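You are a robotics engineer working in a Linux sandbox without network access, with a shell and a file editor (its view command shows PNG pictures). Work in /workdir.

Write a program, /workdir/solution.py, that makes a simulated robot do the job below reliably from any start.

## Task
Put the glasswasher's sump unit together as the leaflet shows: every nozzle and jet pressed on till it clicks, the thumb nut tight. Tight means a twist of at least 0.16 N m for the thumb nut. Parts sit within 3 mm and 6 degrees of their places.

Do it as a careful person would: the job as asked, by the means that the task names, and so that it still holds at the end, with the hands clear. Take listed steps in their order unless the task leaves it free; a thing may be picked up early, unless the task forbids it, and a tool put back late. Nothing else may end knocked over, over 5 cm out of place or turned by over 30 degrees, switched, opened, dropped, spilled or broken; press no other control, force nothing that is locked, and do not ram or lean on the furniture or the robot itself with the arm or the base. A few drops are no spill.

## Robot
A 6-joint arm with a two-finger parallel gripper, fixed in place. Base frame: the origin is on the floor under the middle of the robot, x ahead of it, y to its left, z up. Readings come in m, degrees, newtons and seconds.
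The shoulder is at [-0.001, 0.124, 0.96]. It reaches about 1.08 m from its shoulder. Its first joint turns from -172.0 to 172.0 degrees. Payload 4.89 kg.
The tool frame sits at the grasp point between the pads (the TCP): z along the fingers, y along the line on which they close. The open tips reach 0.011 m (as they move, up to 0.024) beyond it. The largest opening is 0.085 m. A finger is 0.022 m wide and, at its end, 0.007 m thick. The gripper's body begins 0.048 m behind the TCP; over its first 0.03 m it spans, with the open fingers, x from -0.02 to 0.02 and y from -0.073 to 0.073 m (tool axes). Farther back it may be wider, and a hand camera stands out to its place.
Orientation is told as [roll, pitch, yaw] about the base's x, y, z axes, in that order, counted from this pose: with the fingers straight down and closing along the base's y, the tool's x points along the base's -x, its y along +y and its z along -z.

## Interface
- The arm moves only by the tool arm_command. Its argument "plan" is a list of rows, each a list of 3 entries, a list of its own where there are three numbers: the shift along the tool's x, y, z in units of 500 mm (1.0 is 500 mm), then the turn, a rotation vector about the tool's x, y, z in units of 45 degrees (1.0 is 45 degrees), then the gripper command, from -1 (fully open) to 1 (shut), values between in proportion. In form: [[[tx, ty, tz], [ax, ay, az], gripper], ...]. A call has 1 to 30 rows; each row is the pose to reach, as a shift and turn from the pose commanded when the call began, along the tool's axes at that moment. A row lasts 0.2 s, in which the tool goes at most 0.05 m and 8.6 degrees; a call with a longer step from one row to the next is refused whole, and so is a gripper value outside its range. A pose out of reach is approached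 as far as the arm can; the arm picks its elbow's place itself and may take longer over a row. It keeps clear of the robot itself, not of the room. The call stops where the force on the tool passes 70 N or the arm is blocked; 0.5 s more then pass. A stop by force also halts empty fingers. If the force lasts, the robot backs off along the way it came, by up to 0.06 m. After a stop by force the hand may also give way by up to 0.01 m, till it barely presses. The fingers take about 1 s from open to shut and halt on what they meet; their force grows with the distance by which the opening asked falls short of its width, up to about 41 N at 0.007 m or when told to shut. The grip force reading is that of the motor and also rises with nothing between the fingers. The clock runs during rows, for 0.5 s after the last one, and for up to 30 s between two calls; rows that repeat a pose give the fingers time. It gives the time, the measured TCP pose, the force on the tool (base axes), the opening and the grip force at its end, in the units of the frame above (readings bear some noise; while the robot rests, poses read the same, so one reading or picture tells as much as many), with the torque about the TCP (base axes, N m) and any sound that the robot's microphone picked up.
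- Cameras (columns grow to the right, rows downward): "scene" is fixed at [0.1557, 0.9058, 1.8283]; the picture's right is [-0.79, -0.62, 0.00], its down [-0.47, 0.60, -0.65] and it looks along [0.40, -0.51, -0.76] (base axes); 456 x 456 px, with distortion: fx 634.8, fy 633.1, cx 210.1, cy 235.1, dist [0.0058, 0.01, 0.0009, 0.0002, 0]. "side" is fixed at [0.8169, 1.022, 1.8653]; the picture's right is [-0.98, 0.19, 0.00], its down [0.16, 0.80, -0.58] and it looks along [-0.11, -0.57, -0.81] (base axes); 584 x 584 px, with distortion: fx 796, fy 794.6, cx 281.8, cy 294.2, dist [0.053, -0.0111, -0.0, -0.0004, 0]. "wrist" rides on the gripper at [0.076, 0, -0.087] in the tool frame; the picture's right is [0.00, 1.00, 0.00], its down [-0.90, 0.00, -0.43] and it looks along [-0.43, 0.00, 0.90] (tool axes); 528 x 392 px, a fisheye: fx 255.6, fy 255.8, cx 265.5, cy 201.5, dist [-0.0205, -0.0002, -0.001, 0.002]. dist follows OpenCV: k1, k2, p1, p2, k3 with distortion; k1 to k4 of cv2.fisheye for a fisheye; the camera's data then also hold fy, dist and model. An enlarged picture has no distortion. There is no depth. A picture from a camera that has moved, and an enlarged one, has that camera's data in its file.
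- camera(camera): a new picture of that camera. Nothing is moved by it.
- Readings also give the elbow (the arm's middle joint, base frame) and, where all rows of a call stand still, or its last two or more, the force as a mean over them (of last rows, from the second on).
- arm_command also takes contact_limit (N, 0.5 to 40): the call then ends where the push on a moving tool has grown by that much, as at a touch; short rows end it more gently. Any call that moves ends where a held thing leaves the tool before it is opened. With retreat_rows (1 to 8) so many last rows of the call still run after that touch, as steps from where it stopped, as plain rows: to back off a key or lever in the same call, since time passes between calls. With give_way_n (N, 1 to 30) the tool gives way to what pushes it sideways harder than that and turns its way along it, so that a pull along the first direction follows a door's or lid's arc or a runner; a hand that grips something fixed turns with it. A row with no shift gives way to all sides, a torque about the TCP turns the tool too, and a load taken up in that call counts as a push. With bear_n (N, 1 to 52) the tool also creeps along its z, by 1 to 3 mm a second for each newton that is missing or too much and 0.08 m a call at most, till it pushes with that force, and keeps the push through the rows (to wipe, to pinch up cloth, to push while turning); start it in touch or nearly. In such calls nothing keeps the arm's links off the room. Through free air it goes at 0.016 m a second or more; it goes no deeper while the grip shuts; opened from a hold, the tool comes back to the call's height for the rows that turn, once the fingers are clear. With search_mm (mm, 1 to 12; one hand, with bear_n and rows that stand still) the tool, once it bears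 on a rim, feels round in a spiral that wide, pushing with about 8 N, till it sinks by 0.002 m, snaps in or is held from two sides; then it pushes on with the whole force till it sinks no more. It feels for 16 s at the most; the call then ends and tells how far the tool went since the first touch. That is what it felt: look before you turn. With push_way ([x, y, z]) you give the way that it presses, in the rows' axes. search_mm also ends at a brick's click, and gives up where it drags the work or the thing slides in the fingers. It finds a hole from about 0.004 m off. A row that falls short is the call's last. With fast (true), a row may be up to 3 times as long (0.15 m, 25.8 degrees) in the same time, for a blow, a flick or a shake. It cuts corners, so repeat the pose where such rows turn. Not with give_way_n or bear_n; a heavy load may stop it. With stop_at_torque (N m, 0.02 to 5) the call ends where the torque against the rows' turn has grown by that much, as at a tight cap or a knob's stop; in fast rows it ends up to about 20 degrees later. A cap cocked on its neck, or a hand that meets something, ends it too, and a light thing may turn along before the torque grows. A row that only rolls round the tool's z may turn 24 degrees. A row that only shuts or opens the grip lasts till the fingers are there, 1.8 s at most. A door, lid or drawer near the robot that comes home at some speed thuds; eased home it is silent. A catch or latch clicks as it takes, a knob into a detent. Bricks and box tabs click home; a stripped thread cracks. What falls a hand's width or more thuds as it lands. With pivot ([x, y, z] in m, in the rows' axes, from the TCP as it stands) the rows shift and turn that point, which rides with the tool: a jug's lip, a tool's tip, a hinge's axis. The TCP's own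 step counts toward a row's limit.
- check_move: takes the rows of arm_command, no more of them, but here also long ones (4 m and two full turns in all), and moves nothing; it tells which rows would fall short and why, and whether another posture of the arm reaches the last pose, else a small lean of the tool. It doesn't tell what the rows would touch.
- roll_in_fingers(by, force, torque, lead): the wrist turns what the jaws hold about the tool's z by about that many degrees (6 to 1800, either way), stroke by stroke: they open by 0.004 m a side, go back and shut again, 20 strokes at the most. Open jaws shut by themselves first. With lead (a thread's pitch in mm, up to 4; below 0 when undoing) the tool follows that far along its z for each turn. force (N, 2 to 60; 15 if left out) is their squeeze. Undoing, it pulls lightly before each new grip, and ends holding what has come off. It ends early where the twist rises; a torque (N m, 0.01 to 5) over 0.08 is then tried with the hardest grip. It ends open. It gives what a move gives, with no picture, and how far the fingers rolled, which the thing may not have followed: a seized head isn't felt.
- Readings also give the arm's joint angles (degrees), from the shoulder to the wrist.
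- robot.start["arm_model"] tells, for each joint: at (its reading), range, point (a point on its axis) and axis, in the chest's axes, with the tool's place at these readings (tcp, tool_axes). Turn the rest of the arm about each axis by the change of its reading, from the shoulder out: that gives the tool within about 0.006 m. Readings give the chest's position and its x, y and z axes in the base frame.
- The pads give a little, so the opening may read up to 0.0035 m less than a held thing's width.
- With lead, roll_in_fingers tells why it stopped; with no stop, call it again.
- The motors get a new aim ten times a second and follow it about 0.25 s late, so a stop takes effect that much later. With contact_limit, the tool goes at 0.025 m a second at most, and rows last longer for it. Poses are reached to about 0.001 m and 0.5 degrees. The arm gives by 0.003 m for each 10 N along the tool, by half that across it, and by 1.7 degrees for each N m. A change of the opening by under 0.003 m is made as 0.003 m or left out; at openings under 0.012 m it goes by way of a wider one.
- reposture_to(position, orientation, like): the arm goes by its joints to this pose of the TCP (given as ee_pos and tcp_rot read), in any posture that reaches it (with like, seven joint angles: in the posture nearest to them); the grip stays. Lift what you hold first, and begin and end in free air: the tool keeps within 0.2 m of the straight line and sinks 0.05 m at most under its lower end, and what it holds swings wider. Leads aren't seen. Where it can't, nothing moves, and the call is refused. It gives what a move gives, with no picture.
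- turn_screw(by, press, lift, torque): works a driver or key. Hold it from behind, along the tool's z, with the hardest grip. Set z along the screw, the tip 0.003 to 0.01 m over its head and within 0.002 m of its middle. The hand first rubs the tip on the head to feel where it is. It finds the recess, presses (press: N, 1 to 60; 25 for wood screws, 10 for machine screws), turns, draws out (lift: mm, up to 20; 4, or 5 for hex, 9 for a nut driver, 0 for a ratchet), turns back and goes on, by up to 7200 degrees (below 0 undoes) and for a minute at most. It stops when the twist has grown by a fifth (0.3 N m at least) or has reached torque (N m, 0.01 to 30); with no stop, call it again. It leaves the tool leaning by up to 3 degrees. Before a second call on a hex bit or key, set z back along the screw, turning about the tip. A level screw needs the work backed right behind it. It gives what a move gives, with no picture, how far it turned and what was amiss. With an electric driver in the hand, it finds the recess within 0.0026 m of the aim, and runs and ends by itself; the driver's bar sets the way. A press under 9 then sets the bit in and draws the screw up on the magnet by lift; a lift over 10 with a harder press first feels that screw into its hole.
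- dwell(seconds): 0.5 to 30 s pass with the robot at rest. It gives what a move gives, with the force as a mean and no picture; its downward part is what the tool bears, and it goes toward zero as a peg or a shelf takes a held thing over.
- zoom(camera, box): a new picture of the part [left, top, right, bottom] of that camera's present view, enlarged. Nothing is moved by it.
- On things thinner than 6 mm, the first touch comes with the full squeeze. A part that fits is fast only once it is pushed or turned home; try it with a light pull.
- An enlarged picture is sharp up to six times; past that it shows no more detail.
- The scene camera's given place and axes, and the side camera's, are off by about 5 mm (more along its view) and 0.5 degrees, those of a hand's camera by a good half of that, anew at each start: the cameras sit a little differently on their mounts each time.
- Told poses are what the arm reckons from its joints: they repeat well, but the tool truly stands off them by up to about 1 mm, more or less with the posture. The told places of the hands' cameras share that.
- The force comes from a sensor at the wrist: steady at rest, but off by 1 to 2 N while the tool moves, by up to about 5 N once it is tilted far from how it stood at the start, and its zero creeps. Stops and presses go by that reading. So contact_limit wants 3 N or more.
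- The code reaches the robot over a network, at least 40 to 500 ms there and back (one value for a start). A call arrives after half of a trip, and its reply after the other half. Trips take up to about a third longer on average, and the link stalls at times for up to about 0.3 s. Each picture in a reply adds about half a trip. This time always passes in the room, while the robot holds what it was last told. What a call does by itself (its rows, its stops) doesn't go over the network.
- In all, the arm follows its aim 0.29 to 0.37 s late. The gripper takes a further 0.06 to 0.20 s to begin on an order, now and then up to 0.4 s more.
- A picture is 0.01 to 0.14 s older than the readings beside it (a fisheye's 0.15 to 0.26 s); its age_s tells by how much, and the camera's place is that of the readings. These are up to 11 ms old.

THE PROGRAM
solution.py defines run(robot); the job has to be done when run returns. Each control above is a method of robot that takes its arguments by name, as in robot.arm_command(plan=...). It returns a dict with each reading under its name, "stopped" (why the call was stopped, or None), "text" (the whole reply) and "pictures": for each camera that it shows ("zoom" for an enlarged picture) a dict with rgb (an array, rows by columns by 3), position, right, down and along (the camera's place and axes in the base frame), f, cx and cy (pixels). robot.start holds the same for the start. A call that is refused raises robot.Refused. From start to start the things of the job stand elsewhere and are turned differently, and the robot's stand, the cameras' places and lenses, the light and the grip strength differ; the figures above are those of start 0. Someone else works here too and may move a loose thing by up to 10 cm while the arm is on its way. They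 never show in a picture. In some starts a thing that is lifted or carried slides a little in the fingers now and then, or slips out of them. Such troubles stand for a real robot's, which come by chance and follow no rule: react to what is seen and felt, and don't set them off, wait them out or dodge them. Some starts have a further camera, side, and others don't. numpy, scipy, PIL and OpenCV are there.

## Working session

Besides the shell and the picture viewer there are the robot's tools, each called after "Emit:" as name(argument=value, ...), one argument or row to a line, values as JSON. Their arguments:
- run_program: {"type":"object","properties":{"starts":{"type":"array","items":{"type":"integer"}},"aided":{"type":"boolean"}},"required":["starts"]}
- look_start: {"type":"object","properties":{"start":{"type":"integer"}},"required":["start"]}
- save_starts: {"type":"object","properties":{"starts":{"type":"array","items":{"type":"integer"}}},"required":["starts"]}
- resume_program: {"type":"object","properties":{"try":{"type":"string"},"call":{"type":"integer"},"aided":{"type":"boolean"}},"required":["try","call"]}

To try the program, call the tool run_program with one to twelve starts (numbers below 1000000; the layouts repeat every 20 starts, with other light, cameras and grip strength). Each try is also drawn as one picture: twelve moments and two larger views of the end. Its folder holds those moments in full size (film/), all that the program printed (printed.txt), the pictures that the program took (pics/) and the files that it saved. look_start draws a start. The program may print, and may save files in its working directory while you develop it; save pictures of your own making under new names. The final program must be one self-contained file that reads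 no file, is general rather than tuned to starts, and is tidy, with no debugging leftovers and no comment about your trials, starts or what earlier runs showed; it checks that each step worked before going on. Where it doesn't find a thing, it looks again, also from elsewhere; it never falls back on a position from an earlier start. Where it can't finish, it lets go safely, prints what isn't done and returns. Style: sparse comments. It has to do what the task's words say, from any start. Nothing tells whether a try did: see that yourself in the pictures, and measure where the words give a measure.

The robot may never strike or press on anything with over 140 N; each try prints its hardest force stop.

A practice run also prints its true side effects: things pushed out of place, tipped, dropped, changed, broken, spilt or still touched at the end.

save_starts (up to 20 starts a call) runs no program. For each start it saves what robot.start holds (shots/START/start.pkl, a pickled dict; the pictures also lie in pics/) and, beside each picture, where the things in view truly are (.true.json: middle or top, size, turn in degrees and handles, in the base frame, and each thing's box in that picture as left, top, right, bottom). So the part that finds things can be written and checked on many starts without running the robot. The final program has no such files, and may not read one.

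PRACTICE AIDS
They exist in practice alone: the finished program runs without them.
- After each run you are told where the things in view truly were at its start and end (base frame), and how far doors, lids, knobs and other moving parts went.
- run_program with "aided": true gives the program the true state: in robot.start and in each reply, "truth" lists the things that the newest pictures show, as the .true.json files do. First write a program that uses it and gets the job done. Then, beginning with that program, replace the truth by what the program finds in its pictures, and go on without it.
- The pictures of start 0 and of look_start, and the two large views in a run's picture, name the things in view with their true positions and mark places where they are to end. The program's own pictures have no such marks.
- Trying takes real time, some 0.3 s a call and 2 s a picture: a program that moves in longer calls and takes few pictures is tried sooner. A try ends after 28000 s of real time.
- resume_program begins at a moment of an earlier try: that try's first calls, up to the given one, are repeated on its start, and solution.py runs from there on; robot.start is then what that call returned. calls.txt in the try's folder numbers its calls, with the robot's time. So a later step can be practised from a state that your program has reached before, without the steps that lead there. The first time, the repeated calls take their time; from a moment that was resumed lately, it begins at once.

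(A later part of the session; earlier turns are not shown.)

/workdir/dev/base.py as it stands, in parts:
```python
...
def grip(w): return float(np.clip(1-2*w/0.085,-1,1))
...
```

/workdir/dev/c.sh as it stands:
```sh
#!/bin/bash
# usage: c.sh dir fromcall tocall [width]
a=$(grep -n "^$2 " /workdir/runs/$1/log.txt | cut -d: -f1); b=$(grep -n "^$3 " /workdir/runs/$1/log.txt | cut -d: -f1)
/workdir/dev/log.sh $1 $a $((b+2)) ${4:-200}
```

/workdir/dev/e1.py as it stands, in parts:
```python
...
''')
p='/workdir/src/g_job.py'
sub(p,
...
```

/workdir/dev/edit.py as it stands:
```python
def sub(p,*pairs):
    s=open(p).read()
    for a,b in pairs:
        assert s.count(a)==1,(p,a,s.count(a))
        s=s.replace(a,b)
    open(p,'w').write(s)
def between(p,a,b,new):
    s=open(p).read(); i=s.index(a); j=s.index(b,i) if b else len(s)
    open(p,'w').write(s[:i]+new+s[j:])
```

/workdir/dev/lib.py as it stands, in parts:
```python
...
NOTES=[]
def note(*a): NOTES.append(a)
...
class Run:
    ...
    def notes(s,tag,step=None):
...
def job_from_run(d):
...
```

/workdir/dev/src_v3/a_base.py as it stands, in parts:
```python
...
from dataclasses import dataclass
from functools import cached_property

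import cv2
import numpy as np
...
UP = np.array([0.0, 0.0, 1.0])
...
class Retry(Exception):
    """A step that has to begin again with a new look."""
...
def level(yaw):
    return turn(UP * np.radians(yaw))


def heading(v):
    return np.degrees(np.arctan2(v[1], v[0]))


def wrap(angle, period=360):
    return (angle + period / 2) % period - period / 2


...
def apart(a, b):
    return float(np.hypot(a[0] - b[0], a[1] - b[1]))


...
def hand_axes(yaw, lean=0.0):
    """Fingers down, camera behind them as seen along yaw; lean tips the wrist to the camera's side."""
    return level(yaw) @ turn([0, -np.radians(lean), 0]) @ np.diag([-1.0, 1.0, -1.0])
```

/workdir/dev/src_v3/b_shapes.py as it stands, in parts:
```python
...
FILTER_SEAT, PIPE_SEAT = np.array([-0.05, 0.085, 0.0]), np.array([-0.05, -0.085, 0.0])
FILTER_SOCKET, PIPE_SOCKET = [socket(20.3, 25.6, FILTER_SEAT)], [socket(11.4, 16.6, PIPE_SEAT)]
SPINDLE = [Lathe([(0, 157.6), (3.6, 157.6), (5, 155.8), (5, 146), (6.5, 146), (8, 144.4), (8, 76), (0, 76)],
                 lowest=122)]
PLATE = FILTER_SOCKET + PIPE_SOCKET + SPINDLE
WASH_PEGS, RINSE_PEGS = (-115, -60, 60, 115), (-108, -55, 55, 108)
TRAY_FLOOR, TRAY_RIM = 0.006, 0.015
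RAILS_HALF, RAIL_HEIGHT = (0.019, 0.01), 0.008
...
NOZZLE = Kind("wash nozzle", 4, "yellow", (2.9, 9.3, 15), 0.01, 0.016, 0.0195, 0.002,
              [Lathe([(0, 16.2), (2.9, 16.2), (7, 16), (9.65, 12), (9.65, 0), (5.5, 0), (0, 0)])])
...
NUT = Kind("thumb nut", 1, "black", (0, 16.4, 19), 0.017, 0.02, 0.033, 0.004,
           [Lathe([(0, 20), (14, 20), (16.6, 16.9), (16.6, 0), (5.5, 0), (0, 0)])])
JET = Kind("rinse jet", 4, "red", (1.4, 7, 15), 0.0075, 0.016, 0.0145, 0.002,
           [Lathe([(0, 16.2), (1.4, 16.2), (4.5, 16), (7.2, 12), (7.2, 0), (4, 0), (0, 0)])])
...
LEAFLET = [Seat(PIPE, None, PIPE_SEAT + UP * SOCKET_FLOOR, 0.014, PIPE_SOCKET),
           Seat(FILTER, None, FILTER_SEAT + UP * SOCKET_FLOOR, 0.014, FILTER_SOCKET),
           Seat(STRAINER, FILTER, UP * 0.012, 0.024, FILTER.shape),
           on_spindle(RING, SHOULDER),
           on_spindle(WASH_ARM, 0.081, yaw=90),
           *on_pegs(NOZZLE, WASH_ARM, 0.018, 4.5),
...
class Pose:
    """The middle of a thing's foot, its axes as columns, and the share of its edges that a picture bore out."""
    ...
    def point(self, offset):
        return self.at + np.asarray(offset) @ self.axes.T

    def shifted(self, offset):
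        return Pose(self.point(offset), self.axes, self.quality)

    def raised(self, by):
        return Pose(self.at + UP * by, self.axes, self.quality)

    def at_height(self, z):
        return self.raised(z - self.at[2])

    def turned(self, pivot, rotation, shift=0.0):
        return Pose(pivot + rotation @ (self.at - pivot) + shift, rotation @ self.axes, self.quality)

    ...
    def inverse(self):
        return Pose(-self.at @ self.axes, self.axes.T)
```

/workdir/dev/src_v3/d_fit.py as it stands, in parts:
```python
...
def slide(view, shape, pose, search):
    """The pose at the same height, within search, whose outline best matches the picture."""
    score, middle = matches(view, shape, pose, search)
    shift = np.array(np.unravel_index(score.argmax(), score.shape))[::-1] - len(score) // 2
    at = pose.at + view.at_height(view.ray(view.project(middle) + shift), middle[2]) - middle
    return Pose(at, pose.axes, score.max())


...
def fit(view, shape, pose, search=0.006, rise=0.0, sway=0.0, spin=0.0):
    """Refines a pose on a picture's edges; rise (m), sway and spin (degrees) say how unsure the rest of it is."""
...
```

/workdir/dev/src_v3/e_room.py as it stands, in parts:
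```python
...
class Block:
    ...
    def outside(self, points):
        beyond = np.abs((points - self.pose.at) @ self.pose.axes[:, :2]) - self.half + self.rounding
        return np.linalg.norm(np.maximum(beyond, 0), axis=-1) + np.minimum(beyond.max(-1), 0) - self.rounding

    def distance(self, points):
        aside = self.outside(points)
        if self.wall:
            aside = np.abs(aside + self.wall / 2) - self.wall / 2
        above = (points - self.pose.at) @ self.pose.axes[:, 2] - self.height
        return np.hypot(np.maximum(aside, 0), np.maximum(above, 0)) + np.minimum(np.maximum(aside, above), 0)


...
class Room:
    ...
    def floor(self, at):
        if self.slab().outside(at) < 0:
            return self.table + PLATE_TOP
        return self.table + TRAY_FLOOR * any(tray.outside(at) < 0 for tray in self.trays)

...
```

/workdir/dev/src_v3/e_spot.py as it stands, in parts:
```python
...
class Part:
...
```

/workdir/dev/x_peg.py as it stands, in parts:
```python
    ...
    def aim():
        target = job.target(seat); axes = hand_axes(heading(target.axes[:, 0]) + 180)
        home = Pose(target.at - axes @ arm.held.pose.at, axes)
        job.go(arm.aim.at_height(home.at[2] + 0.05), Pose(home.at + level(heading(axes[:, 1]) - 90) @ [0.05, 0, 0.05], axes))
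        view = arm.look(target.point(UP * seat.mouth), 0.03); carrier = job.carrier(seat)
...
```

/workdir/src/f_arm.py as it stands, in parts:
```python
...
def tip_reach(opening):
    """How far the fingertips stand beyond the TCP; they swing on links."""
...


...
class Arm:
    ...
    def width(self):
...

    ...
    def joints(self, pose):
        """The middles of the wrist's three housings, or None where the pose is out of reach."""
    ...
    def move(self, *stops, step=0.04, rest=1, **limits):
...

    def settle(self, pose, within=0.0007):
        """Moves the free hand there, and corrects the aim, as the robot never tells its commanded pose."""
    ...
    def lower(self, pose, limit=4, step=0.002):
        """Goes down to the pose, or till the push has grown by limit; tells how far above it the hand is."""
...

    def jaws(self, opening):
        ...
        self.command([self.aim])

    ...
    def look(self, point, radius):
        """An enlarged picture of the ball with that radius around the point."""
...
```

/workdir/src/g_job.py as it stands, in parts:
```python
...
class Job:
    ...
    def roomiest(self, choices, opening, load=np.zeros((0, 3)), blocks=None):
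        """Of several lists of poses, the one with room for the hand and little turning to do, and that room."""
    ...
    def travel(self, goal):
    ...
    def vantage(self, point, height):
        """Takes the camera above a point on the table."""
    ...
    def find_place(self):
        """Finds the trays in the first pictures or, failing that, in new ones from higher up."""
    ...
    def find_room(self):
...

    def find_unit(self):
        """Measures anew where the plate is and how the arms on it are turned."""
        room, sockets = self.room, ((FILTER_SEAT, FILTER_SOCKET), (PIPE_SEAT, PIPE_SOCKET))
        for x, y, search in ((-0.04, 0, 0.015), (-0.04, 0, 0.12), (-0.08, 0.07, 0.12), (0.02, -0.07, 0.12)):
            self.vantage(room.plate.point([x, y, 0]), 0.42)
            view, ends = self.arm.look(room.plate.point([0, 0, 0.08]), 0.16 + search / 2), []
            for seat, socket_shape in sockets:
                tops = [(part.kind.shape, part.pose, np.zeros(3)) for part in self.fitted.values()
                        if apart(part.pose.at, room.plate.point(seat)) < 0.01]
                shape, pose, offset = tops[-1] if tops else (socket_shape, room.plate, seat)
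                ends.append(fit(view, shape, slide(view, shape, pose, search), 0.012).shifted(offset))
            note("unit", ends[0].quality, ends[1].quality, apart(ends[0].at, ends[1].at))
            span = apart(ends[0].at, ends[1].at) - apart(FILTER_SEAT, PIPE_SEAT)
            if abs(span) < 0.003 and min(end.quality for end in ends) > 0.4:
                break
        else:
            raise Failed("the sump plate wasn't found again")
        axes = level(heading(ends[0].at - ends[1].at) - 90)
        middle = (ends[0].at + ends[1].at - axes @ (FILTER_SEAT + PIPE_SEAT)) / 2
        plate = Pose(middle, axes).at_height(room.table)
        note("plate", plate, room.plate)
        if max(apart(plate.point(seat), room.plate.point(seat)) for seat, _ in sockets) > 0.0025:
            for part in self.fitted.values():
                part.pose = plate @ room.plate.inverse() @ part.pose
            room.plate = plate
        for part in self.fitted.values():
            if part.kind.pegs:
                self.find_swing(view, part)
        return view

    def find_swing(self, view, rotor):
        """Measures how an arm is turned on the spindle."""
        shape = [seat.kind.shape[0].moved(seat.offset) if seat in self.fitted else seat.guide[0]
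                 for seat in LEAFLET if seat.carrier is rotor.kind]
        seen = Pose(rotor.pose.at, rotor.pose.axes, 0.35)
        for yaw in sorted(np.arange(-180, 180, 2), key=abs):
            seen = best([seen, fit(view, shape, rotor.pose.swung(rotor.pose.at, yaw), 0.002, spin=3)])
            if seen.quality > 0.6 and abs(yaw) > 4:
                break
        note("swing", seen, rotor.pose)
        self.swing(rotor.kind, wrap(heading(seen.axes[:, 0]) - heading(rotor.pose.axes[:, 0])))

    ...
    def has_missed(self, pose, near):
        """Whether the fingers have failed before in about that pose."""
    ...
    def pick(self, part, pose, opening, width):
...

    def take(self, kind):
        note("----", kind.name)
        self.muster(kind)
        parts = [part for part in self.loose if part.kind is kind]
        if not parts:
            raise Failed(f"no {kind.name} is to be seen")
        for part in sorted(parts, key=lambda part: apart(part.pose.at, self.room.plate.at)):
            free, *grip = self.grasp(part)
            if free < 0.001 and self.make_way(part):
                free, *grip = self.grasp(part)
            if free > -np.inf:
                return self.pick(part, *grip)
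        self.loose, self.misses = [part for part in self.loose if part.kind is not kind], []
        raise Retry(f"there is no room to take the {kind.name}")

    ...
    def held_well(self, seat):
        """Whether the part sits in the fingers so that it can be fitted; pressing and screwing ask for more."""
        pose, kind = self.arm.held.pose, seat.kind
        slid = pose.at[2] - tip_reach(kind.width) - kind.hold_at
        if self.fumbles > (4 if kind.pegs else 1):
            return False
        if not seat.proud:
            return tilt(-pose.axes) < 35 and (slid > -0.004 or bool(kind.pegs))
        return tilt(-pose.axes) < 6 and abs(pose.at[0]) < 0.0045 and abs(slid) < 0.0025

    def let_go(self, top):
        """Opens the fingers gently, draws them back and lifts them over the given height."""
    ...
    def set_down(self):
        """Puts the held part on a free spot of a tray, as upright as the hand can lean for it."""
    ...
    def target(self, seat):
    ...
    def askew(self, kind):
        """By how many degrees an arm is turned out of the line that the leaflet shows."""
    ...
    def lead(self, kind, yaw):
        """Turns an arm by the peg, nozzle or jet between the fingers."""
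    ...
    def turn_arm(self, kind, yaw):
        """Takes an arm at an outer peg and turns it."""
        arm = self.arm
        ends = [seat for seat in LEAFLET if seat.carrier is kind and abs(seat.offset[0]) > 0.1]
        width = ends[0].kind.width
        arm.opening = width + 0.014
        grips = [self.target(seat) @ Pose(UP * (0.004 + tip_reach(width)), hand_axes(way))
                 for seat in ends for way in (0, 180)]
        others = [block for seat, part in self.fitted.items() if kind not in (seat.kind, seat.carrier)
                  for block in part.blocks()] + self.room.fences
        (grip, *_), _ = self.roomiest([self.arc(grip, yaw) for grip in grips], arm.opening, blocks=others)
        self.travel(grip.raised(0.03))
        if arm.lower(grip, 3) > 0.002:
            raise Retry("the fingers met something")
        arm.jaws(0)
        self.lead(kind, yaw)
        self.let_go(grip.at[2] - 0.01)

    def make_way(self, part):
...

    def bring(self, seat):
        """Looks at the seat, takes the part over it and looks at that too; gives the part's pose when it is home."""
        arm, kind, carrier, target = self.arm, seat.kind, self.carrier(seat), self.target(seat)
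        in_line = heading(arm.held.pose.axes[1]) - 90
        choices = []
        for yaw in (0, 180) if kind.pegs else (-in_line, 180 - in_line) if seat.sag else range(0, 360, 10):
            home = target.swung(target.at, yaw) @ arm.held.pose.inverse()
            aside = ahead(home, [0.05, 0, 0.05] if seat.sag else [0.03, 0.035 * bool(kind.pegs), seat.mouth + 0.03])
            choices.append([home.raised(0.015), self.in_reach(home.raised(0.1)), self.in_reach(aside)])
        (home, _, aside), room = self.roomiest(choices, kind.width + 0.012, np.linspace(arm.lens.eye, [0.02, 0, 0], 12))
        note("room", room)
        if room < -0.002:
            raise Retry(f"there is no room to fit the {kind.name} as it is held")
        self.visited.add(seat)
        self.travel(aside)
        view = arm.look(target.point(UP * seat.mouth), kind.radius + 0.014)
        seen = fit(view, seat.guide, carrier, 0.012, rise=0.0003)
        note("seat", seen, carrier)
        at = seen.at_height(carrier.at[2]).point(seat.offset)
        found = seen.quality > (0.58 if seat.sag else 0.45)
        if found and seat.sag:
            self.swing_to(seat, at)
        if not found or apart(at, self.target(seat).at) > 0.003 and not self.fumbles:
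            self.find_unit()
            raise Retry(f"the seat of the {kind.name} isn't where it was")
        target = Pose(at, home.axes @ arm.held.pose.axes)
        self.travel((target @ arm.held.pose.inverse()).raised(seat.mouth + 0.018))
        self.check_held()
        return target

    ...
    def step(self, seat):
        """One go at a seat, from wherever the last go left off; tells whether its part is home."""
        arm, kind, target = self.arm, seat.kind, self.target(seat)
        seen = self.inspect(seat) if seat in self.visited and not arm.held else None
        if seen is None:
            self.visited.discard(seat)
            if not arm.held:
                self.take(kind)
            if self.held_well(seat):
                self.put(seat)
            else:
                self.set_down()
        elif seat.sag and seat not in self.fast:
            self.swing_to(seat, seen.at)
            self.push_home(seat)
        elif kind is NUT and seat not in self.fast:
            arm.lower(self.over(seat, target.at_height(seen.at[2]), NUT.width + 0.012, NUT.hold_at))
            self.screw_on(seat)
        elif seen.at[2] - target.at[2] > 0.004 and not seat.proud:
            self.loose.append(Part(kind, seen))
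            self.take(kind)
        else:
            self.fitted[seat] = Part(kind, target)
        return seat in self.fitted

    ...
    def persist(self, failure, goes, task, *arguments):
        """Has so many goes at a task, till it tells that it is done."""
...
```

```bash
cd /workdir/dev; cat > e2.py <<'E'
from edit import *
p='/workdir/src/g_job.py'
between(p,"    def find_unit(self):","    def find_swing(self",'''    def sight_plate(self, view, search):
        """The plate, from two of its three posts or the parts on them, or None where no two agree."""
        plate, found = self.room.plate, []
        for post, bare in POSTS:
            tops = [(part.kind.shape, part.pose, np.zeros(3)) for part in self.fitted.values()
                    if apart(part.pose.at, plate.point(post)) < 0.01 and (bare is not SPINDLE or part.kind is NUT)]
            shape, pose, offset = tops[-1] if tops else (bare, plate, post)
            seen = fit(view, shape, slide(view, shape, pose, search), 0.012)
            note("post", seen, pose)
            found += [(post, seen.point(offset))] * bool(seen.quality > 0.45)
        for (a, seen_a), (b, seen_b) in combinations(found, 2):
            if abs(apart(seen_a, seen_b) - apart(a, b)) < 0.003:
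                axes = level(heading(seen_a - seen_b) - heading(a - b))
                return Pose((seen_a + seen_b - axes @ (a + b)) / 2, axes).at_height(plate.at[2])
        return None

    def find_unit(self):
        """Measures anew where the plate is and how the arms on it are turned."""
        room = self.room
        for x, y, search in ((-0.04, 0, 0.015), (-0.04, 0, 0.12), (-0.08, 0.07, 0.12), (0.02, -0.07, 0.12)):
            self.vantage(room.plate.point([x, y, 0]), 0.42)
            view = self.arm.look(room.plate.point([0, 0, 0.08]), 0.16 + search / 2)
            plate = self.sight_plate(view, search)
            if plate:
                break
        else:
            raise Retry("the sump plate wasn't found again")
        note("plate", plate, room.plate)
        if max(apart(plate.point(post), room.plate.point(post)) for post, _ in POSTS) > 0.0025:
            for part in self.fitted.values():
                part.pose = plate @ room.plate.inverse() @ part.pose
            room.plate = plate
        for part in self.fitted.values():
            if part.kind.pegs:
                self.find_swing(view, part)
        return view

''')
sub('/workdir/src/b_shapes.py',('''PLATE = FILTER_SOCKET + PIPE_SOCKET + SPINDLE
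''','''PLATE = FILTER_SOCKET + PIPE_SOCKET + SPINDLE
POSTS = ((FILTER_SEAT, FILTER_SOCKET), (PIPE_SEAT, PIPE_SOCKET), (np.zeros(3), SPINDLE))
'''))
sub('/workdir/src/a_base.py',('from functools import cached_property\n','from functools import cached_property\nfrom itertools import combinations\n'))
sub(p,('''        if arm.lower(grip, 3) > 0.002:
            raise Retry("the fingers met something")
        arm.jaws(0)
        self.lead(kind, yaw)
        self.let_go(grip.at[2] - 0.01)
''','''        if arm.lower(grip, 3) < 0.002:
            arm.jaws(0)
        caught = 0.003 < arm.width() < width + 0.002
        if caught:
            self.lead(kind, yaw)
        self.let_go(grip.at[2] - 0.01)
        if not caught:
            self.find_unit()
            raise Retry(f"the {kind.name} isn't turned as it was")
'''))
E
python3 e2.py; cat > t_unit.py <<'E'
from lib import *
for d in sorted(glob.glob('/workdir/runs/031_start*')):
    d=d.split('/')[-1]; r,job=job_from_run(d)
    for c,cur,v,l in r.notes('unit'):
        last=cur=='rinse jet'
        job.fitted={}
        for s in LEAFLET:
            if s.kind.name==cur and not last: break
            job.fitted[s]=Part(s.kind,job.target(s))
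        for search in(0.015,0.12):
            NOTES.clear(); p=job.sight_plate(r.view(c),search)
            print(d,c,cur,search,[(round(n[1].quality,2),round(apart(n[1].at,n[2].at)*1000,1)) for n in NOTES], p and (((p.at-job.room.plate.at)*1000).round(1)[:2],round(wrap(heading(p.axes[:,0])-heading(job.room.plate.axes[:,0])),1)))
E
python3 t_unit.py | sed 's/np.float64//g'
```

```text
031_start60 544 rinse jet 0.015 [(np.float32(0.81), 0.1), (np.float32(0.73), 0.2), (np.float32(0.89), 0.3)] (array([-0.1, -0.1]), (-0.1))
031_start60 544 rinse jet 0.12 [(np.float32(0.81), 0.1), (np.float32(0.73), 0.2), (np.float32(0.89), 0.3)] (array([-0.1, -0.1]), (-0.1))
031_start62 491 rinse jet 0.015 [(np.float32(0.8), 1.1), (np.float32(0.63), 0.4), (np.float32(0.61), 0.6)] (array([0.1, 0.1]), (-0.4))
031_start62 491 rinse jet 0.12 [(np.float32(0.8), 1.1), (np.float32(0.63), 0.4), (np.float32(0.61), 0.6)] (array([0.1, 0.1]), (-0.4))
031_start63 473 rinse jet 0.015 [(np.float32(0.84), 0.4), (np.float32(0.75), 0.7), (np.float32(0.93), 0.4)] (array([-0.2, -0.5]), (-0.3))
031_start63 473 rinse jet 0.12 [(np.float32(0.84), 0.4), (np.float32(0.75), 0.7), (np.float32(0.93), 0.4)] (array([-0.2, -0.5]), (-0.3))
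031_start64 564 rinse jet 0.015 [(np.float32(0.85), 29.7), (np.float32(0.77), 30.9), (np.float32(0.48), 6.8)] (array([-16.2, -26.8]), (-1.4))
031_start64 564 rinse jet 0.12 [(np.float32(0.85), 29.7), (np.float32(0.77), 30.9), (np.float32(0.89), 31.6)] (array([-16.2, -26.8]), (-1.4))
031_start65 508 rinse jet 0.015 [(np.float32(0.81), 0.7), (np.float32(0.74), 0.7), (np.float32(0.84), 0.2)] (array([ 0.2, -0.7]), (-0.3))
031_start65 508 rinse jet 0.12 [(np.float32(0.81), 0.7), (np.float32(0.74), 0.7), (np.float32(0.84), 0.2)] (array([ 0.2, -0.7]), (-0.3))
031_start66 509 rinse jet 0.015 [(np.float32(0.81), 2.1), (np.float32(0.73), 0.7), (np.float32(0.88), 0.5)] (array([ 1.3, -0.5]), (-0.5))
031_start66 509 rinse jet 0.12 [(np.float32(0.81), 2.1), (np.float32(0.73), 0.7), (np.float32(0.88), 0.5)] (array([ 1.3, -0.5]), (-0.5))
031_start67 404 wash nozzle 0.015 [(np.float32(0.82), 0.3), (np.float32(0.29), 1.3), (np.float32(0.63), 0.6)] (array([-0.5, -0.3]), (-0.4))
031_start67 404 wash nozzle 0.12 [(np.float32(0.82), 0.3), (np.float32(0.4), 32.3), (np.float32(0.5), 50.3)] None
031_start67 406 wash nozzle 0.015 [(np.float32(0.8), 0.3), (np.float32(0.37), 1.1), (np.float32(0.64), 0.5)] (array([-0.4, -0.2]), (-0.2))
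031_start67 406 wash nozzle 0.12 [(np.float32(0.8), 0.3), (np.float32(0.46), 32.6), (np.float32(0.6), 50.1)] None
031_start67 408 wash nozzle 0.015 [(np.float32(0.76), 0.7), (np.float32(0.42), 5.6), (np.float32(0.68), 4.4)] (array([-4.1, -1.7]), (-2.3))
031_start67 408 wash nozzle 0.12 [(np.float32(0.37), 159.1), (np.float32(0.4), 28.4), (np.float32(0.51), 54.4)] None
031_start67 410 wash nozzle 0.015 [(np.float32(0.68), 1.0), (np.float32(0.49), 5.3), (np.float32(0.54), 14.2)] (array([2.4, 1.9]), (1.9))
031_start67 410 wash nozzle 0.12 [(np.float32(0.68), 1.0), (np.float32(0.52), 35.3), (np.float32(0.62), 48.5)] (array([34.2, 34.3]), (28.1))
031_start69 469 rinse jet 0.015 [(np.float32(0.78), 0.4), (np.float32(0.76), 1.2), (np.float32(0.77), 0.4)] (array([-0.5, -0.8]), (-0.3))
031_start69 469 rinse jet 0.12 [(np.float32(0.78), 0.4), (np.float32(0.76), 1.2), (np.float32(0.77), 0.4)] (array([-0.5, -0.8]), (-0.3))
```

```bash
cd /workdir/dev; cat > e3.py <<'E'
from edit import *
p='/workdir/src/g_job.py'
sub(p,('''            found += [(post, seen.point(offset))] * bool(seen.quality > 0.45)
        for (a, seen_a), (b, seen_b) in combinations(found, 2):
            if abs(apart(seen_a, seen_b) - apart(a, b)) < 0.003:
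                axes = level(heading(seen_a - seen_b) - heading(a - b))
                return Pose((seen_a + seen_b - axes @ (a + b)) / 2, axes).at_height(plate.at[2])
''','''            found += [(post, seen.shifted(offset))] * bool(seen.quality > (0.45 if search < 0.02 else 0.58))
        for (a, seen_a), (b, seen_b) in combinations(sorted(found, key=lambda mark: -mark[1].quality), 2):
            if abs(apart(seen_a.at, seen_b.at) - apart(a, b)) < 0.003:
                axes = level(heading(seen_a.at - seen_b.at) - heading(a - b))
                return Pose((seen_a.at + seen_b.at - axes @ (a + b)) / 2, axes).at_height(plate.at[2])
'''),
('''    def bring(self, seat):
''','''    def draw_near(self, seat):
        """Turns an arm whose peg is beyond the hand's reach."""
        top = self.target(seat).point(UP * 0.06)
        if seat.sag and self.arm.joints(Pose(top, hand_axes(heading(top - self.arm.base), -3))) is None:
            self.turn_arm(seat.carrier, 60 - self.askew(seat.carrier))

    def bring(self, seat):
'''),
('''            if not arm.held:
                self.take(kind)
            if self.held_well(seat):
''','''            if not arm.held:
                self.draw_near(seat)
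                self.take(kind)
            if self.held_well(seat):
'''),
('''        if self.fumbles > (4 if kind.pegs else 1):
            return False
''','''        if self.fumbles > (4 if kind.pegs else 1) or seat.proud and abs(self.arm.width() - kind.width) > 0.002:
            return False
'''))
E
python3 e3.py; cd ..; dev/c.sh 031_start60 124 175 170 | cut -c1-150
```

```text
124 mv 13 t=248 [496.4 131.5 788.9] [0.1 0.0 -60.1] F [-0.4 0.1 0.4] M [0.01 -0.03 0.01] w=33.7 | 
# seen q=0.69 at=[496.5 130.1 719.4] d=[0.4 -0.9 0.2] r=[0.0 0.0 -0.0]
126 mv 5 t=250 [496.2 130.8 765.2] [0.1 0.0 -60.1] F [-0.1 0.0 -0.1] M [0.01 0.0 0.01] w=33.7 | 
127 mv 2 t=252 [496.2 130.7 765.3] [0.1 0.0 -60.1] F [-0.4 0.1 0.1] M [0.0 -0.03 0.01] w=33.7 | 
128 mv 7 lim=4 t=254 [497.2 129.9 745.6] [0.1 0.0 -60.1] F [0.1 -0.3 0.5] M [0.05 0.05 0.01] w=33.7 | 
129 mv 1 t=256 [497.2 129.9 745.8] [0.1 0.0 -60.1] F [0.0 -0.2 0.6] M [0.03 0.02 0.02] w=19.7 |  
130 mv 3 t=257 [496.1 129.8 785.2] [0.1 0.0 -60.1] F [0.0 0.0 -0.5] M [0.02 0.01 -0.01] w=19.7 | 
# room 16.9
131 mv 10 t=260 [665.8 129.8 894.3] [0.2 0.1 -90.0] F [-0.5 -0.1 -0.2] M [0.02 -0.05 0.0] w=15.3 | 
# seat q=0.86 at=[665.8 241.0 800.3] d=[0.0 0.4 0.0] r=[-0.0 -0.0 0.0]
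133 mv 6 t=263 [665.8 180.2 870.9] [0.2 0.1 -90.0] F [0.1 0.0 0.6] M [0.01 0.03 0.02] w=15.3 | 
# held q=0.18 at=[9.3 -11.5 27.4] d=[8.8 -11.5 1.1] r=[1.6 -5.7 -0.1]
135 mv 3 t=266 [665.8 178.2 858.2] [0.2 4.5 -90.0] F [-0.6 -0.2 0.3] M [0.04 -0.07 -0.01] w=15.3 | 
136 mv 12 lim=4 t=269 [665.7 178.0 845.3] [0.2 4.5 -90.5] F [-0.4 0.1 1.3] M [-0.01 -0.03 0.01] w=15.3 |  stopped in row 12: TOUCH
# left 0.8
137 mv 2 t=270 [665.9 177.9 844.6] [0.4 4.6 -90.4] F [-1.2 1.9 15.0] M [0.03 0.03 0.06] w=15.3 | 
138 mv 1 t=272 [665.8 177.9 844.3] [0.5 4.6 -90.4] F [-0.9 0.1 19.9] M [0.04 0.05 0.06] w=15.3 | 
139 mv 1 t=273 [665.8 177.8 844.1] [0.7 4.7 -90.4] F [-0.6 1.9 25.9] M [0.09 0.07 0.07] w=15.3 | 
140 mv 1 t=274 [665.7 177.9 843.8] [0.7 4.8 -90.3] F [-2.0 1.9 32.5] M [0.1 0.1 0.12] w=15.3 | 
141 mv 1 t=275 [665.6 177.8 843.6] [0.9 4.9 -90.2] F [-2.2 3.6 38.6] M [0.16 0.07 0.12] w=15.3 | 
142 mv 1 t=276 [665.7 177.8 843.5] [1.0 4.9 -90.1] F [-2.8 3.9 43.3] M [0.12 0.12 0.18] w=15.3 | 
143 mv 1 t=277 [665.7 177.8 843.4] [1.1 4.9 -90.1] F [-2.9 1.8 49.2] M [0.16 0.14 0.2] w=15.3 | 
144 mv 1 t=278 [665.9 177.6 843.0] [1.3 5.0 -90.1] F [-2.6 3.6 55.5] M [0.19 0.11 0.19] w=15.3 | 
145 mv 4 t=280 [665.7 177.8 844.7] [0.3 4.6 -90.5] F [0.4 2.6 6.3] M [0.05 -0.02 -0.02] w=15.3 | 
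# clicked 0 5.9
146 mv 4 t=282 [665.7 180.4 849.1] [0.0 0.1 -90.5] F [0.1 0.0 -0.3] M [0.01 0.03 -0.01] w=15.0 | 
# held q=0.16 at=[-8.9 -8.6 28.4] d=[-9.4 -8.6 2.0] r=[0.7 -0.7 0.0]
# depth 2.0
148 mv 1 t=284 [665.9 180.3 849.2] [0.4 -0.2 -90.6] F [0.2 0.0 -0.3] M [0.04 0.04 0.01] w=17.3 |  
149 mv 1 t=286 [665.9 180.4 849.2] [0.4 -0.2 -90.5] F [0.0 -0.2 -0.2] M [0.05 0.02 0.0] w=27.2 |  
150 mv 2 t=287 [665.6 180.3 882.0] [0.4 -0.2 -90.5] F [-0.1 -0.3 -0.1] M [0.04 0.01 -0.01] w=27.2 |  heard: thud
151 mv 7 t=289 [643.0 245.4 939.8] [0.3 -0.2 -70.6] F [-0.3 -0.3 0.0] M [0.07 -0.03 0.01] w=85.3 | 
# inspect wash nozzle q=0.15 at=[662.8 190.0 822.3] d=[-2.7 9.4 4.0] r=[-0.0 -0.1 0.0]
153 mv 7 t=292 [606.4 215.5 939.5] [-0.2 -0.1 -30.5] F [0.2 0.2 -0.1] M [-0.01 0.03 0.01] w=85.3 | 
# inspect wash nozzle q=0.21 at=[660.1 184.4 818.3] d=[-5.4 3.9 0.0] r=[-0.3 0.5 0.0]
155 mv 17 t=297 [664.7 111.3 939.7] [-0.2 0.0 89.6] F [-0.2 0.4 0.2] M [-0.04 -0.02 0.0] w=85.3 | 
# inspect wash nozzle q=0.25 at=[661.6 174.7 818.3] d=[-3.9 -5.9 -0.0] r=[0.3 1.0 0.0]
# ---- wash nozzle
157 mv 15 t=301 [740.8 178.3 992.1] [-0.2 0.0 -1.2] F [0.1 -0.6 -0.1] M [0.08 0.03 0.0] w=85.3 | 
# scan wash nozzle 1.50 q=0.59 at=[565.4 169.7 754.3] d=[-13.8 -0.1 5.0] r=[-0.3 107.6 -0.4]
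# grasp 18 [8.0 0.0 23.0] 7.1
160 mv 14 t=308 [580.9 169.6 818.7] [0.0 17.9 -0.3] F [0.0 -0.3 0.5] M [0.05 0.0 0.0] w=44.5 | 
# other q=0.46 at=[582.2 164.1 751.2] d=[8.4 -6.6 -3.0] r=[14.6 -11.5 100.1]
# seen q=0.46 at=[582.2 164.1 751.2] d=[16.8 -5.6 -3.1] r=[14.6 -11.5 100.1]
# RETRY the wash nozzle doesn't lie as it seemed
162 mv 4 t=312 [580.6 169.8 847.9] [0.0 17.9 -0.3] F [0.0 0.3 0.1] M [-0.01 0.0 0.01] w=44.5 | 
# ---- wash nozzle
# grasp 0 [-3.0 -8.0 16.0] 1.2
163 mv 8 t=315 [577.4 171.3 814.4] [0.1 -0.1 10.7] F [0.2 0.2 0.2] M [-0.02 0.06 0.01] w=40.5 | 
# other q=0.50 at=[573.7 168.5 751.3] d=[-9.6 6.2 0.1] r=[1.0 -0.7 -86.4]
# seen q=0.50 at=[573.7 168.5 751.3] d=[-8.5 4.5 0.1] r=[1.0 -0.7 -86.4]
# RETRY the wash nozzle doesn't lie as it seemed
165 mv 4 t=319 [577.7 171.2 845.0] [0.1 -0.2 10.7] F [0.1 -0.3 -0.5] M [0.06 0.03 -0.01] w=40.5 | 
# ---- wash nozzle
# grasp 0 [2.0 -0.0 15.0] 1.2
166 mv 6 t=322 [575.7 168.9 815.2] [0.1 -0.1 14.1] F [-0.1 0.2 0.3] M [-0.02 0.01 0.01] w=44.5 | 
# other q=0.49 at=[573.3 168.5 751.4] d=[-0.3 -0.1 0.1] r=[1.1 -2.6 0.0]
# seen q=0.46 at=[573.5 168.6 751.4] d=[-0.1 0.1 0.0] r=[-0.0 0.0 0.0]
168 mv 4 t=325 [575.5 168.8 791.3] [0.1 -0.1 14.1] F [0.2 -0.2 0.1] M [0.06 0.05 0.0] w=44.5 | 
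169 mv 9 lim=4 t=328 [575.6 168.9 766.4] [0.1 -0.1 14.1] F [-0.3 -0.4 0.4] M [0.06 -0.01 0.0] w=44.5 | 
170 mv 1 t=330 [575.6 168.9 766.5] [0.1 -0.1 14.1] F [-0.3 -0.4 0.5] M [0.07 0.0 0.01] w=20.1 |  
171 mv 3 t=332 [575.9 169.1 806.8] [-0.1 0.0 14.1] F [-0.2 -0.3 -0.2] M [0.05 -0.03 -0.01] w=20.1 | 
# set down 38 52 12.8
172 mv 15 t=336 [613.2 -26.9 776.0] [0.0 -38.1 -15.2] F [0.8 -1.1 -0.9] M [0.08 0.04 0.02] w=20.1 | 
173 mv 2 t=337 [612.9 -26.9 763.0] [0.0 -38.1 -15.2] F [0.8 -1.0 -0.6] M [0.07 0.04 0.01] w=20.1 | 
174 mv 15 lim=3 t=340 [612.6 -26.7 751.4] [0.0 -38.1 -15.2] F [0.8 -0.8 -0.1] M [0.05 0.08 -0.01] w=20.1 |  stopped in row 11: TOUCH
175 mv 1 t=342 [612.6 -26.7 751.4] [0.0 -38.1 -15.2] F [0.6 -0.8 -0.4] M [0.05 0.05 0.0] w=24.5 |  
176 mv 1 t=343 [612.6 -26.7 751.4] [0.0 -38.1 -15.2] F [0.6 -0.8 -0.6] M [0.05 0.02 -0.01] w=32.3 |  
177 mv 3 t=344 [612.6 -26.8 810.9] [0.0 -38.1 -15.2] F [0.5 -0.7 -1.2] M [0.02 -0.03 -0.02] w=32.3 | 
```

```bash
cd /workdir/dev; cat x_drop.py; cat > e4.py <<'E'
from edit import *
p='/workdir/src/g_job.py'
sub(p,('''    def take(self, kind):
''','''    def strokes(self, part, blocks, opening):
        """The hand's ways on which the side of a finger pushes a part along the plate's edge and into the open."""
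        middle, span = part.middle(), part.kind.span()
        tips = max(self.room.floor(middle), self.room.table + TRAY_FLOOR) + 0.0025
        for yaw in heading(self.room.plate.axes[:, 0]) + np.add.outer([0, 90, 180, 270], [0, -1.5, 1.5]).ravel():
            way, lengths = level(yaw)[:, 0], np.arange(0, 0.27, 0.01)
            room = np.min([block.distance(middle + np.outer(lengths, way)) for block in blocks], 0)
            out = np.argmax(room > span + 0.015)
            if out and room[:out].min() > min(room[0], part.kind.radius) - 0.001:
                path = middle + np.outer(np.linspace(-0.005, lengths[out], 6) - span - 0.011, way)
                for about, side, aside in product((0, 180), (-1, 1), np.arange(-0.001, 0.011, 0.0015)):
                    offset = [0, side * (opening / 2 + aside), -tip_reach(opening)]
                    yield [Pose(at, hand_axes(yaw + about)).at_height(tips).shifted(offset) for at in path]

    def rake(self, part):
        """Pushes a part out of a cramped spot, if there is a way to."""
        arm, blocks, options = self.arm, self.blocks(part), [(None, 0, 0)]
        for opening in (0.025, 0.045, 0.065):
            choices = [way for way in self.strokes(part, blocks, opening) if not self.has_missed(way[0], 0.001)]
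            options += [(*self.roomiest(choices, opening, blocks=blocks), opening)] if choices else []
        stroke, room, opening = max(options, key=lambda option: option[1])
        note("rake", room, opening)
        if stroke:
            arm.opening = opening
            self.travel(stroke[0].raised(0.04))
            arm.settle(stroke[0].raised(0.02))
            self.misses.append(stroke[0])
            if arm.lower(stroke[0]) < 0.002:
                arm.move(stroke[-1], step=0.005, contact_limit=10)
            self.loose.remove(part)
            self.last_seen = part.middle() + arm.aim.at - stroke[0].at
            raise Retry(f"the {part.kind.name} had to be pushed out of a cramped spot")

    def take(self, kind):
'''),
('''            if free > -np.inf:
                return self.pick(part, *grip)
''','''            if free < 0.001 * (self.fumbles - 2) and free < 0.004 and not kind.pegs:
                self.rake(part)
            if free > -np.inf:
                return self.pick(part, *grip)
'''))
sub('/workdir/src/a_base.py',('import combinations\n','import combinations, product\n'))
E
python3 e4.py
cat > x_gut.py <<'E'

def _run(robot):
    job = Job(robot); arm = job.arm
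    job.find_place(); job.find_room()
    for seat in LEAFLET[3:5]:
        job.persist("x", 20, job.step, seat)
    room = job.room
    rng = np.random.default_rng(int(abs(arm.mount[0]) * 1e9))
    for kind in (NOZZLE, JET):
        seat = next(s for s in LEAFLET if s.kind is kind)
        job.persist("x", 5, lambda: job.take(kind) or True)
        x = rng.uniform(0.055, 0.08) * rng.choice([-1, 1])
        gaps = [(min(t.outside(room.plate.point([x, side * 0.14, 0])) for t in room.trays), side) for side in (-1, 1)]
        gap, side = min(g for g in gaps if g[0] > kind.width + 0.001)
        at = room.plate.point([x, side * (0.14 + gap / 2), 0.0235])
        choices = [[Pose(at, hand_axes(heading(room.plate.axes[:, 0]) + yaw) @ arm.held.pose.axes) @ arm.held.pose.inverse()] for yaw in range(0, 360, 30)]
        (home,), _ = job.roomiest(choices, 0.03)
        job.travel(home.raised(0.03)); arm.settle(home); job.let_go(home.at[2])
        print("dropped", kind.name, "gap", round(gap * 1000), "call", robot.n)
        def again():
            if not arm.held: job.take(kind)
            ok = job.held_well(seat)
            job.set_down()
            return ok
        try:
            job.persist("no", 12, again); print("got it", robot.n)
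        except Failed as f:
            print("FAILED", f, robot.n)
E
cd ..; dev/build.sh dev/x_debug.py dev/x_gut.py
```

```text
_Spy0 = _Spy
class _Spy(_Spy0):
    def __init__(self, robot):
        super().__init__(robot)
        self.rng = np.random.default_rng(int(robot.start["pictures"]["wrist"]["rgb"].sum()) % 100000)
        self.todo = {k for k in DROP if self.rng.random() < DROP[k]}
    def arm_command(self, plan, **k):
        go = _Spy0.__getattr__(self, "arm_command"); arm = _jobs[0].arm
        if arm.held and arm.held.kind in self.todo and len(plan) > 6:
            self.todo.discard(arm.held.kind)
            n = int(self.rng.integers(1, min(9, len(plan) - 3)))
            note("RETRY DROP", arm.held.kind.name, n)
            g = 1 - 2 * (arm.width() + 0.014) / WIDEST
            go(plan=plan[:n] + [[a, b, g] for a, b, _ in plan[n:n + 2]] + [[*plan[n + 1][:2], g]] * 3)
            return go(plan=[[[0, 0, 0], [0, 0, 0], 1]])
        return go(plan=plan, **k)
```

Emit:
run_program(
  starts=[61,62,51],
)

```text
start 61: the program ran to its end; ended at 418 s after 196 calls; force stops 0; side effects: none; picture: runs/040_start61/film.png
truly, at the start (base frame, m): sump plate middle [0.704, 0.136, 0.799], turned -88.0 degrees; fine filter middle [0.825, -0.094, 0.744], turned -90.0 degrees; scrap strainer middle [0.825, -0.168, 0.746], turned -90.0 degrees; overflow pipe middle [0.819, -0.232, 0.751], turned -90.0 degrees; bearing ring middle [0.821, 0.35, 0.736], turned -89.0 degrees; wash arm middle [0.733, 0.482, 0.739], turned -179.0 degrees; spacer bush middle [0.552, 0.225, 0.728], turned -87.0 degrees; rinse arm middle [0.734, 0.415, 0.737], turned -179.0 degrees; bearing ring middle [0.746, 0.349, 0.736], turned -89.0 degrees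; wash nozzle middle [0.547, -0.154, 0.728], turned 168.0 degrees; wash nozzle middle [0.552, 0.024, 0.728], turned -147.0 degrees; wash nozzle middle [0.547, -0.328, 0.728], turned -59.0 degrees; wash nozzle middle [0.918, -0.295, 0.728], turned -159.0 degrees; rinse jet middle [0.604, -0.331, 0.728], turned 2.0 degrees; rinse jet middle [0.815, -0.358, 0.728], turned 174.0 degrees; rinse jet middle [0.533, -0.015, 0.728], turned -177.0 degrees
truly, at the end (base frame, m): sump plate middle [0.704, 0.136, 0.799], turned -88.0 degrees; fine filter middle [0.825, -0.094, 0.744], turned -90.0 degrees; scrap strainer middle [0.825, -0.168, 0.746], turned -90.0 degrees; overflow pipe middle [0.819, -0.232, 0.751], turned -90.0 degrees; bearing ring middle [0.821, 0.35, 0.736], turned -89.0 degrees; wash arm middle [0.704, 0.137, 0.813], turned 142.0 degrees; spacer bush middle [0.552, 0.225, 0.728], turned -87.0 degrees; rinse arm middle [0.734, 0.415, 0.737], turned -179.0 degrees; bearing ring middle [0.705, 0.137, 0.797], turned -93.0 degrees; wash nozzle middle [0.659, -0.11, 0.734], turned 171.0 degrees; wash nozzle middle [0.78, 0.29, 0.728], turned -133.0 degrees; wash nozzle middle [0.547, -0.328, 0.728], turned -59.0 degrees; wash nozzle middle [0.918, -0.295, 0.728], turned -159.0 degrees; rinse jet middle [0.604, -0.331, 0.728], turned 2.0 degrees; rinse jet middle [0.815, -0.358, 0.728], turned 174.0 degrees; rinse jet middle [0.744, 0.285, 0.728], turned 51.0 degrees
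dropped wash nozzle gap 22 call 82
got it 106
dropped rinse jet gap 21 call 121
Trying again: the rinse jet doesn't lie as it seemed
Trying again: the rinse jet doesn't lie as it seemed
Trying again: the rinse jet isn't where it was
Trying again: the rinse jet doesn't lie as it seemed
Trying again: the rinse jet doesn't lie as it seemed
Trying again: the rinse jet isn't where it was
got it 196

start 62: the program ran to its end; ended at 410 s after 187 calls; force stops 0; side effects: none; picture: runs/040_start62/film.png
truly, at the start (base frame, m): sump plate middle [0.567, 0.034, 0.799], turned -90.0 degrees; fine filter middle [0.675, -0.194, 0.744], turned -90.0 degrees; scrap strainer middle [0.382, -0.293, 0.74], turned -103.0 degrees; overflow pipe middle [0.651, -0.43, 0.745], turned 73.0 degrees; bearing ring middle [0.65, 0.243, 0.736], turned -91.0 degrees; wash arm middle [0.567, 0.379, 0.739], turned 179.0 degrees; spacer bush middle [0.391, 0.006, 0.728], turned -146.0 degrees; rinse arm middle [0.566, 0.311, 0.737], turned 179.0 degrees; bearing ring middle [0.575, 0.244, 0.736], turned -91.0 degrees; wash nozzle middle [0.44, -0.183, 0.734], turned 124.0 degrees; wash nozzle middle [0.581, -0.421, 0.728], turned -37.0 degrees; wash nozzle middle [0.421, 0.064, 0.728], turned -93.0 degrees; wash nozzle middle [0.389, -0.059, 0.728], turned -23.0 degrees; rinse jet middle [0.439, -0.224, 0.734], turned -51.0 degrees; rinse jet middle [0.391, -0.128, 0.728], turned 103.0 degrees; rinse jet middle [0.489, -0.436, 0.728], turned -84.0 degrees
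truly, at the end (base frame, m): sump plate middle [0.567, 0.034, 0.799], turned -90.0 degrees; fine filter middle [0.675, -0.194, 0.744], turned -90.0 degrees; scrap strainer middle [0.382, -0.293, 0.74], turned -103.0 degrees; overflow pipe middle [0.651, -0.43, 0.745], turned 73.0 degrees; bearing ring middle [0.65, 0.243, 0.736], turned -91.0 degrees; wash arm middle [0.567, 0.034, 0.813], turned 140.0 degrees; spacer bush middle [0.391, 0.006, 0.728], turned -146.0 degrees; rinse arm middle [0.566, 0.311, 0.737], turned 179.0 degrees; bearing ring middle [0.567, 0.035, 0.797], turned -106.0 degrees; wash nozzle middle [0.44, -0.183, 0.734], turned 125.0 degrees; wash nozzle middle [0.581, -0.421, 0.728], turned -37.0 degrees; wash nozzle middle [0.653, 0.184, 0.728], turned -81.0 degrees; wash nozzle middle [0.508, -0.214, 0.734], turned -28.0 degrees; rinse jet middle [0.509, -0.214, 0.75], turned -82.0 degrees; rinse jet middle [0.629, 0.186, 0.728], turned 148.0 degrees; rinse jet middle [0.489, -0.436, 0.728], turned -84.0 degrees
dropped wash nozzle gap 21 call 83
got it 107
dropped rinse jet gap 21 call 120
Trying again: the rinse jet doesn't lie as it seemed
Trying again: the rinse jet isn't where it was
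Trying again: the rinse jet doesn't lie as it seemed
Trying again: the rinse jet isn't where it was
got it 187

start 51: the program ran to its end; ended at 338 s after 164 calls; force stops 0; side effects: none; picture: runs/040_start51/film.png
truly, at the start (base frame, m): sump plate middle [0.617, 0.134, 0.799], turned -90.0 degrees; fine filter middle [0.725, -0.094, 0.744], turned -90.0 degrees; scrap strainer middle [0.785, 0.105, 0.74], turned 66.0 degrees; overflow pipe middle [0.719, -0.232, 0.751], turned -90.0 degrees; bearing ring middle [0.708, 0.343, 0.736], turned -90.0 degrees; wash arm middle [0.622, 0.477, 0.739], turned -180.0 degrees; spacer bush middle [0.754, 0.355, 0.734], turned 18.0 degrees; rinse arm middle [0.623, 0.409, 0.737], turned -180.0 degrees; bearing ring middle [0.633, 0.343, 0.736], turned -90.0 degrees; wash nozzle middle [0.43, -0.09, 0.728], turned 154.0 degrees; wash nozzle middle [0.588, -0.358, 0.728], turned -99.0 degrees; wash nozzle middle [0.841, -0.23, 0.728], turned -16.0 degrees; wash nozzle middle [0.436, -0.275, 0.728], turned -15.0 degrees; rinse jet middle [0.443, -0.187, 0.728], turned 116.0 degrees; rinse jet middle [0.482, -0.009, 0.728], turned 79.0 degrees; rinse jet middle [0.432, 0.039, 0.728], turned 8.0 degrees
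truly, at the end (base frame, m): sump plate middle [0.643, 0.119, 0.799], turned -90.0 degrees; fine filter middle [0.725, -0.094, 0.744], turned -90.0 degrees; scrap strainer middle [0.785, 0.105, 0.74], turned 66.0 degrees; overflow pipe middle [0.719, -0.232, 0.751], turned -90.0 degrees; bearing ring middle [0.708, 0.343, 0.736], turned -90.0 degrees; wash arm middle [0.643, 0.12, 0.813], turned 40.0 degrees; spacer bush middle [0.754, 0.355, 0.734], turned 18.0 degrees; rinse arm middle [0.623, 0.409, 0.737], turned -180.0 degrees; bearing ring middle [0.644, 0.119, 0.797], turned -115.0 degrees; wash nozzle middle [0.571, -0.031, 0.728], turned 149.0 degrees; wash nozzle middle [0.588, -0.358, 0.728], turned -99.0 degrees; wash nozzle middle [0.558, -0.11, 0.734], turned 9.0 degrees; wash nozzle middle [0.436, -0.275, 0.728], turned -15.0 degrees; rinse jet middle [0.443, -0.187, 0.728], turned 116.0 degrees; rinse jet middle [0.71, -0.032, 0.728], turned 82.0 degrees; rinse jet middle [0.558, -0.111, 0.75], turned 7.0 degrees
dropped wash nozzle gap 21 call 86
got it 126
dropped rinse jet gap 21 call 138
got it 164
```

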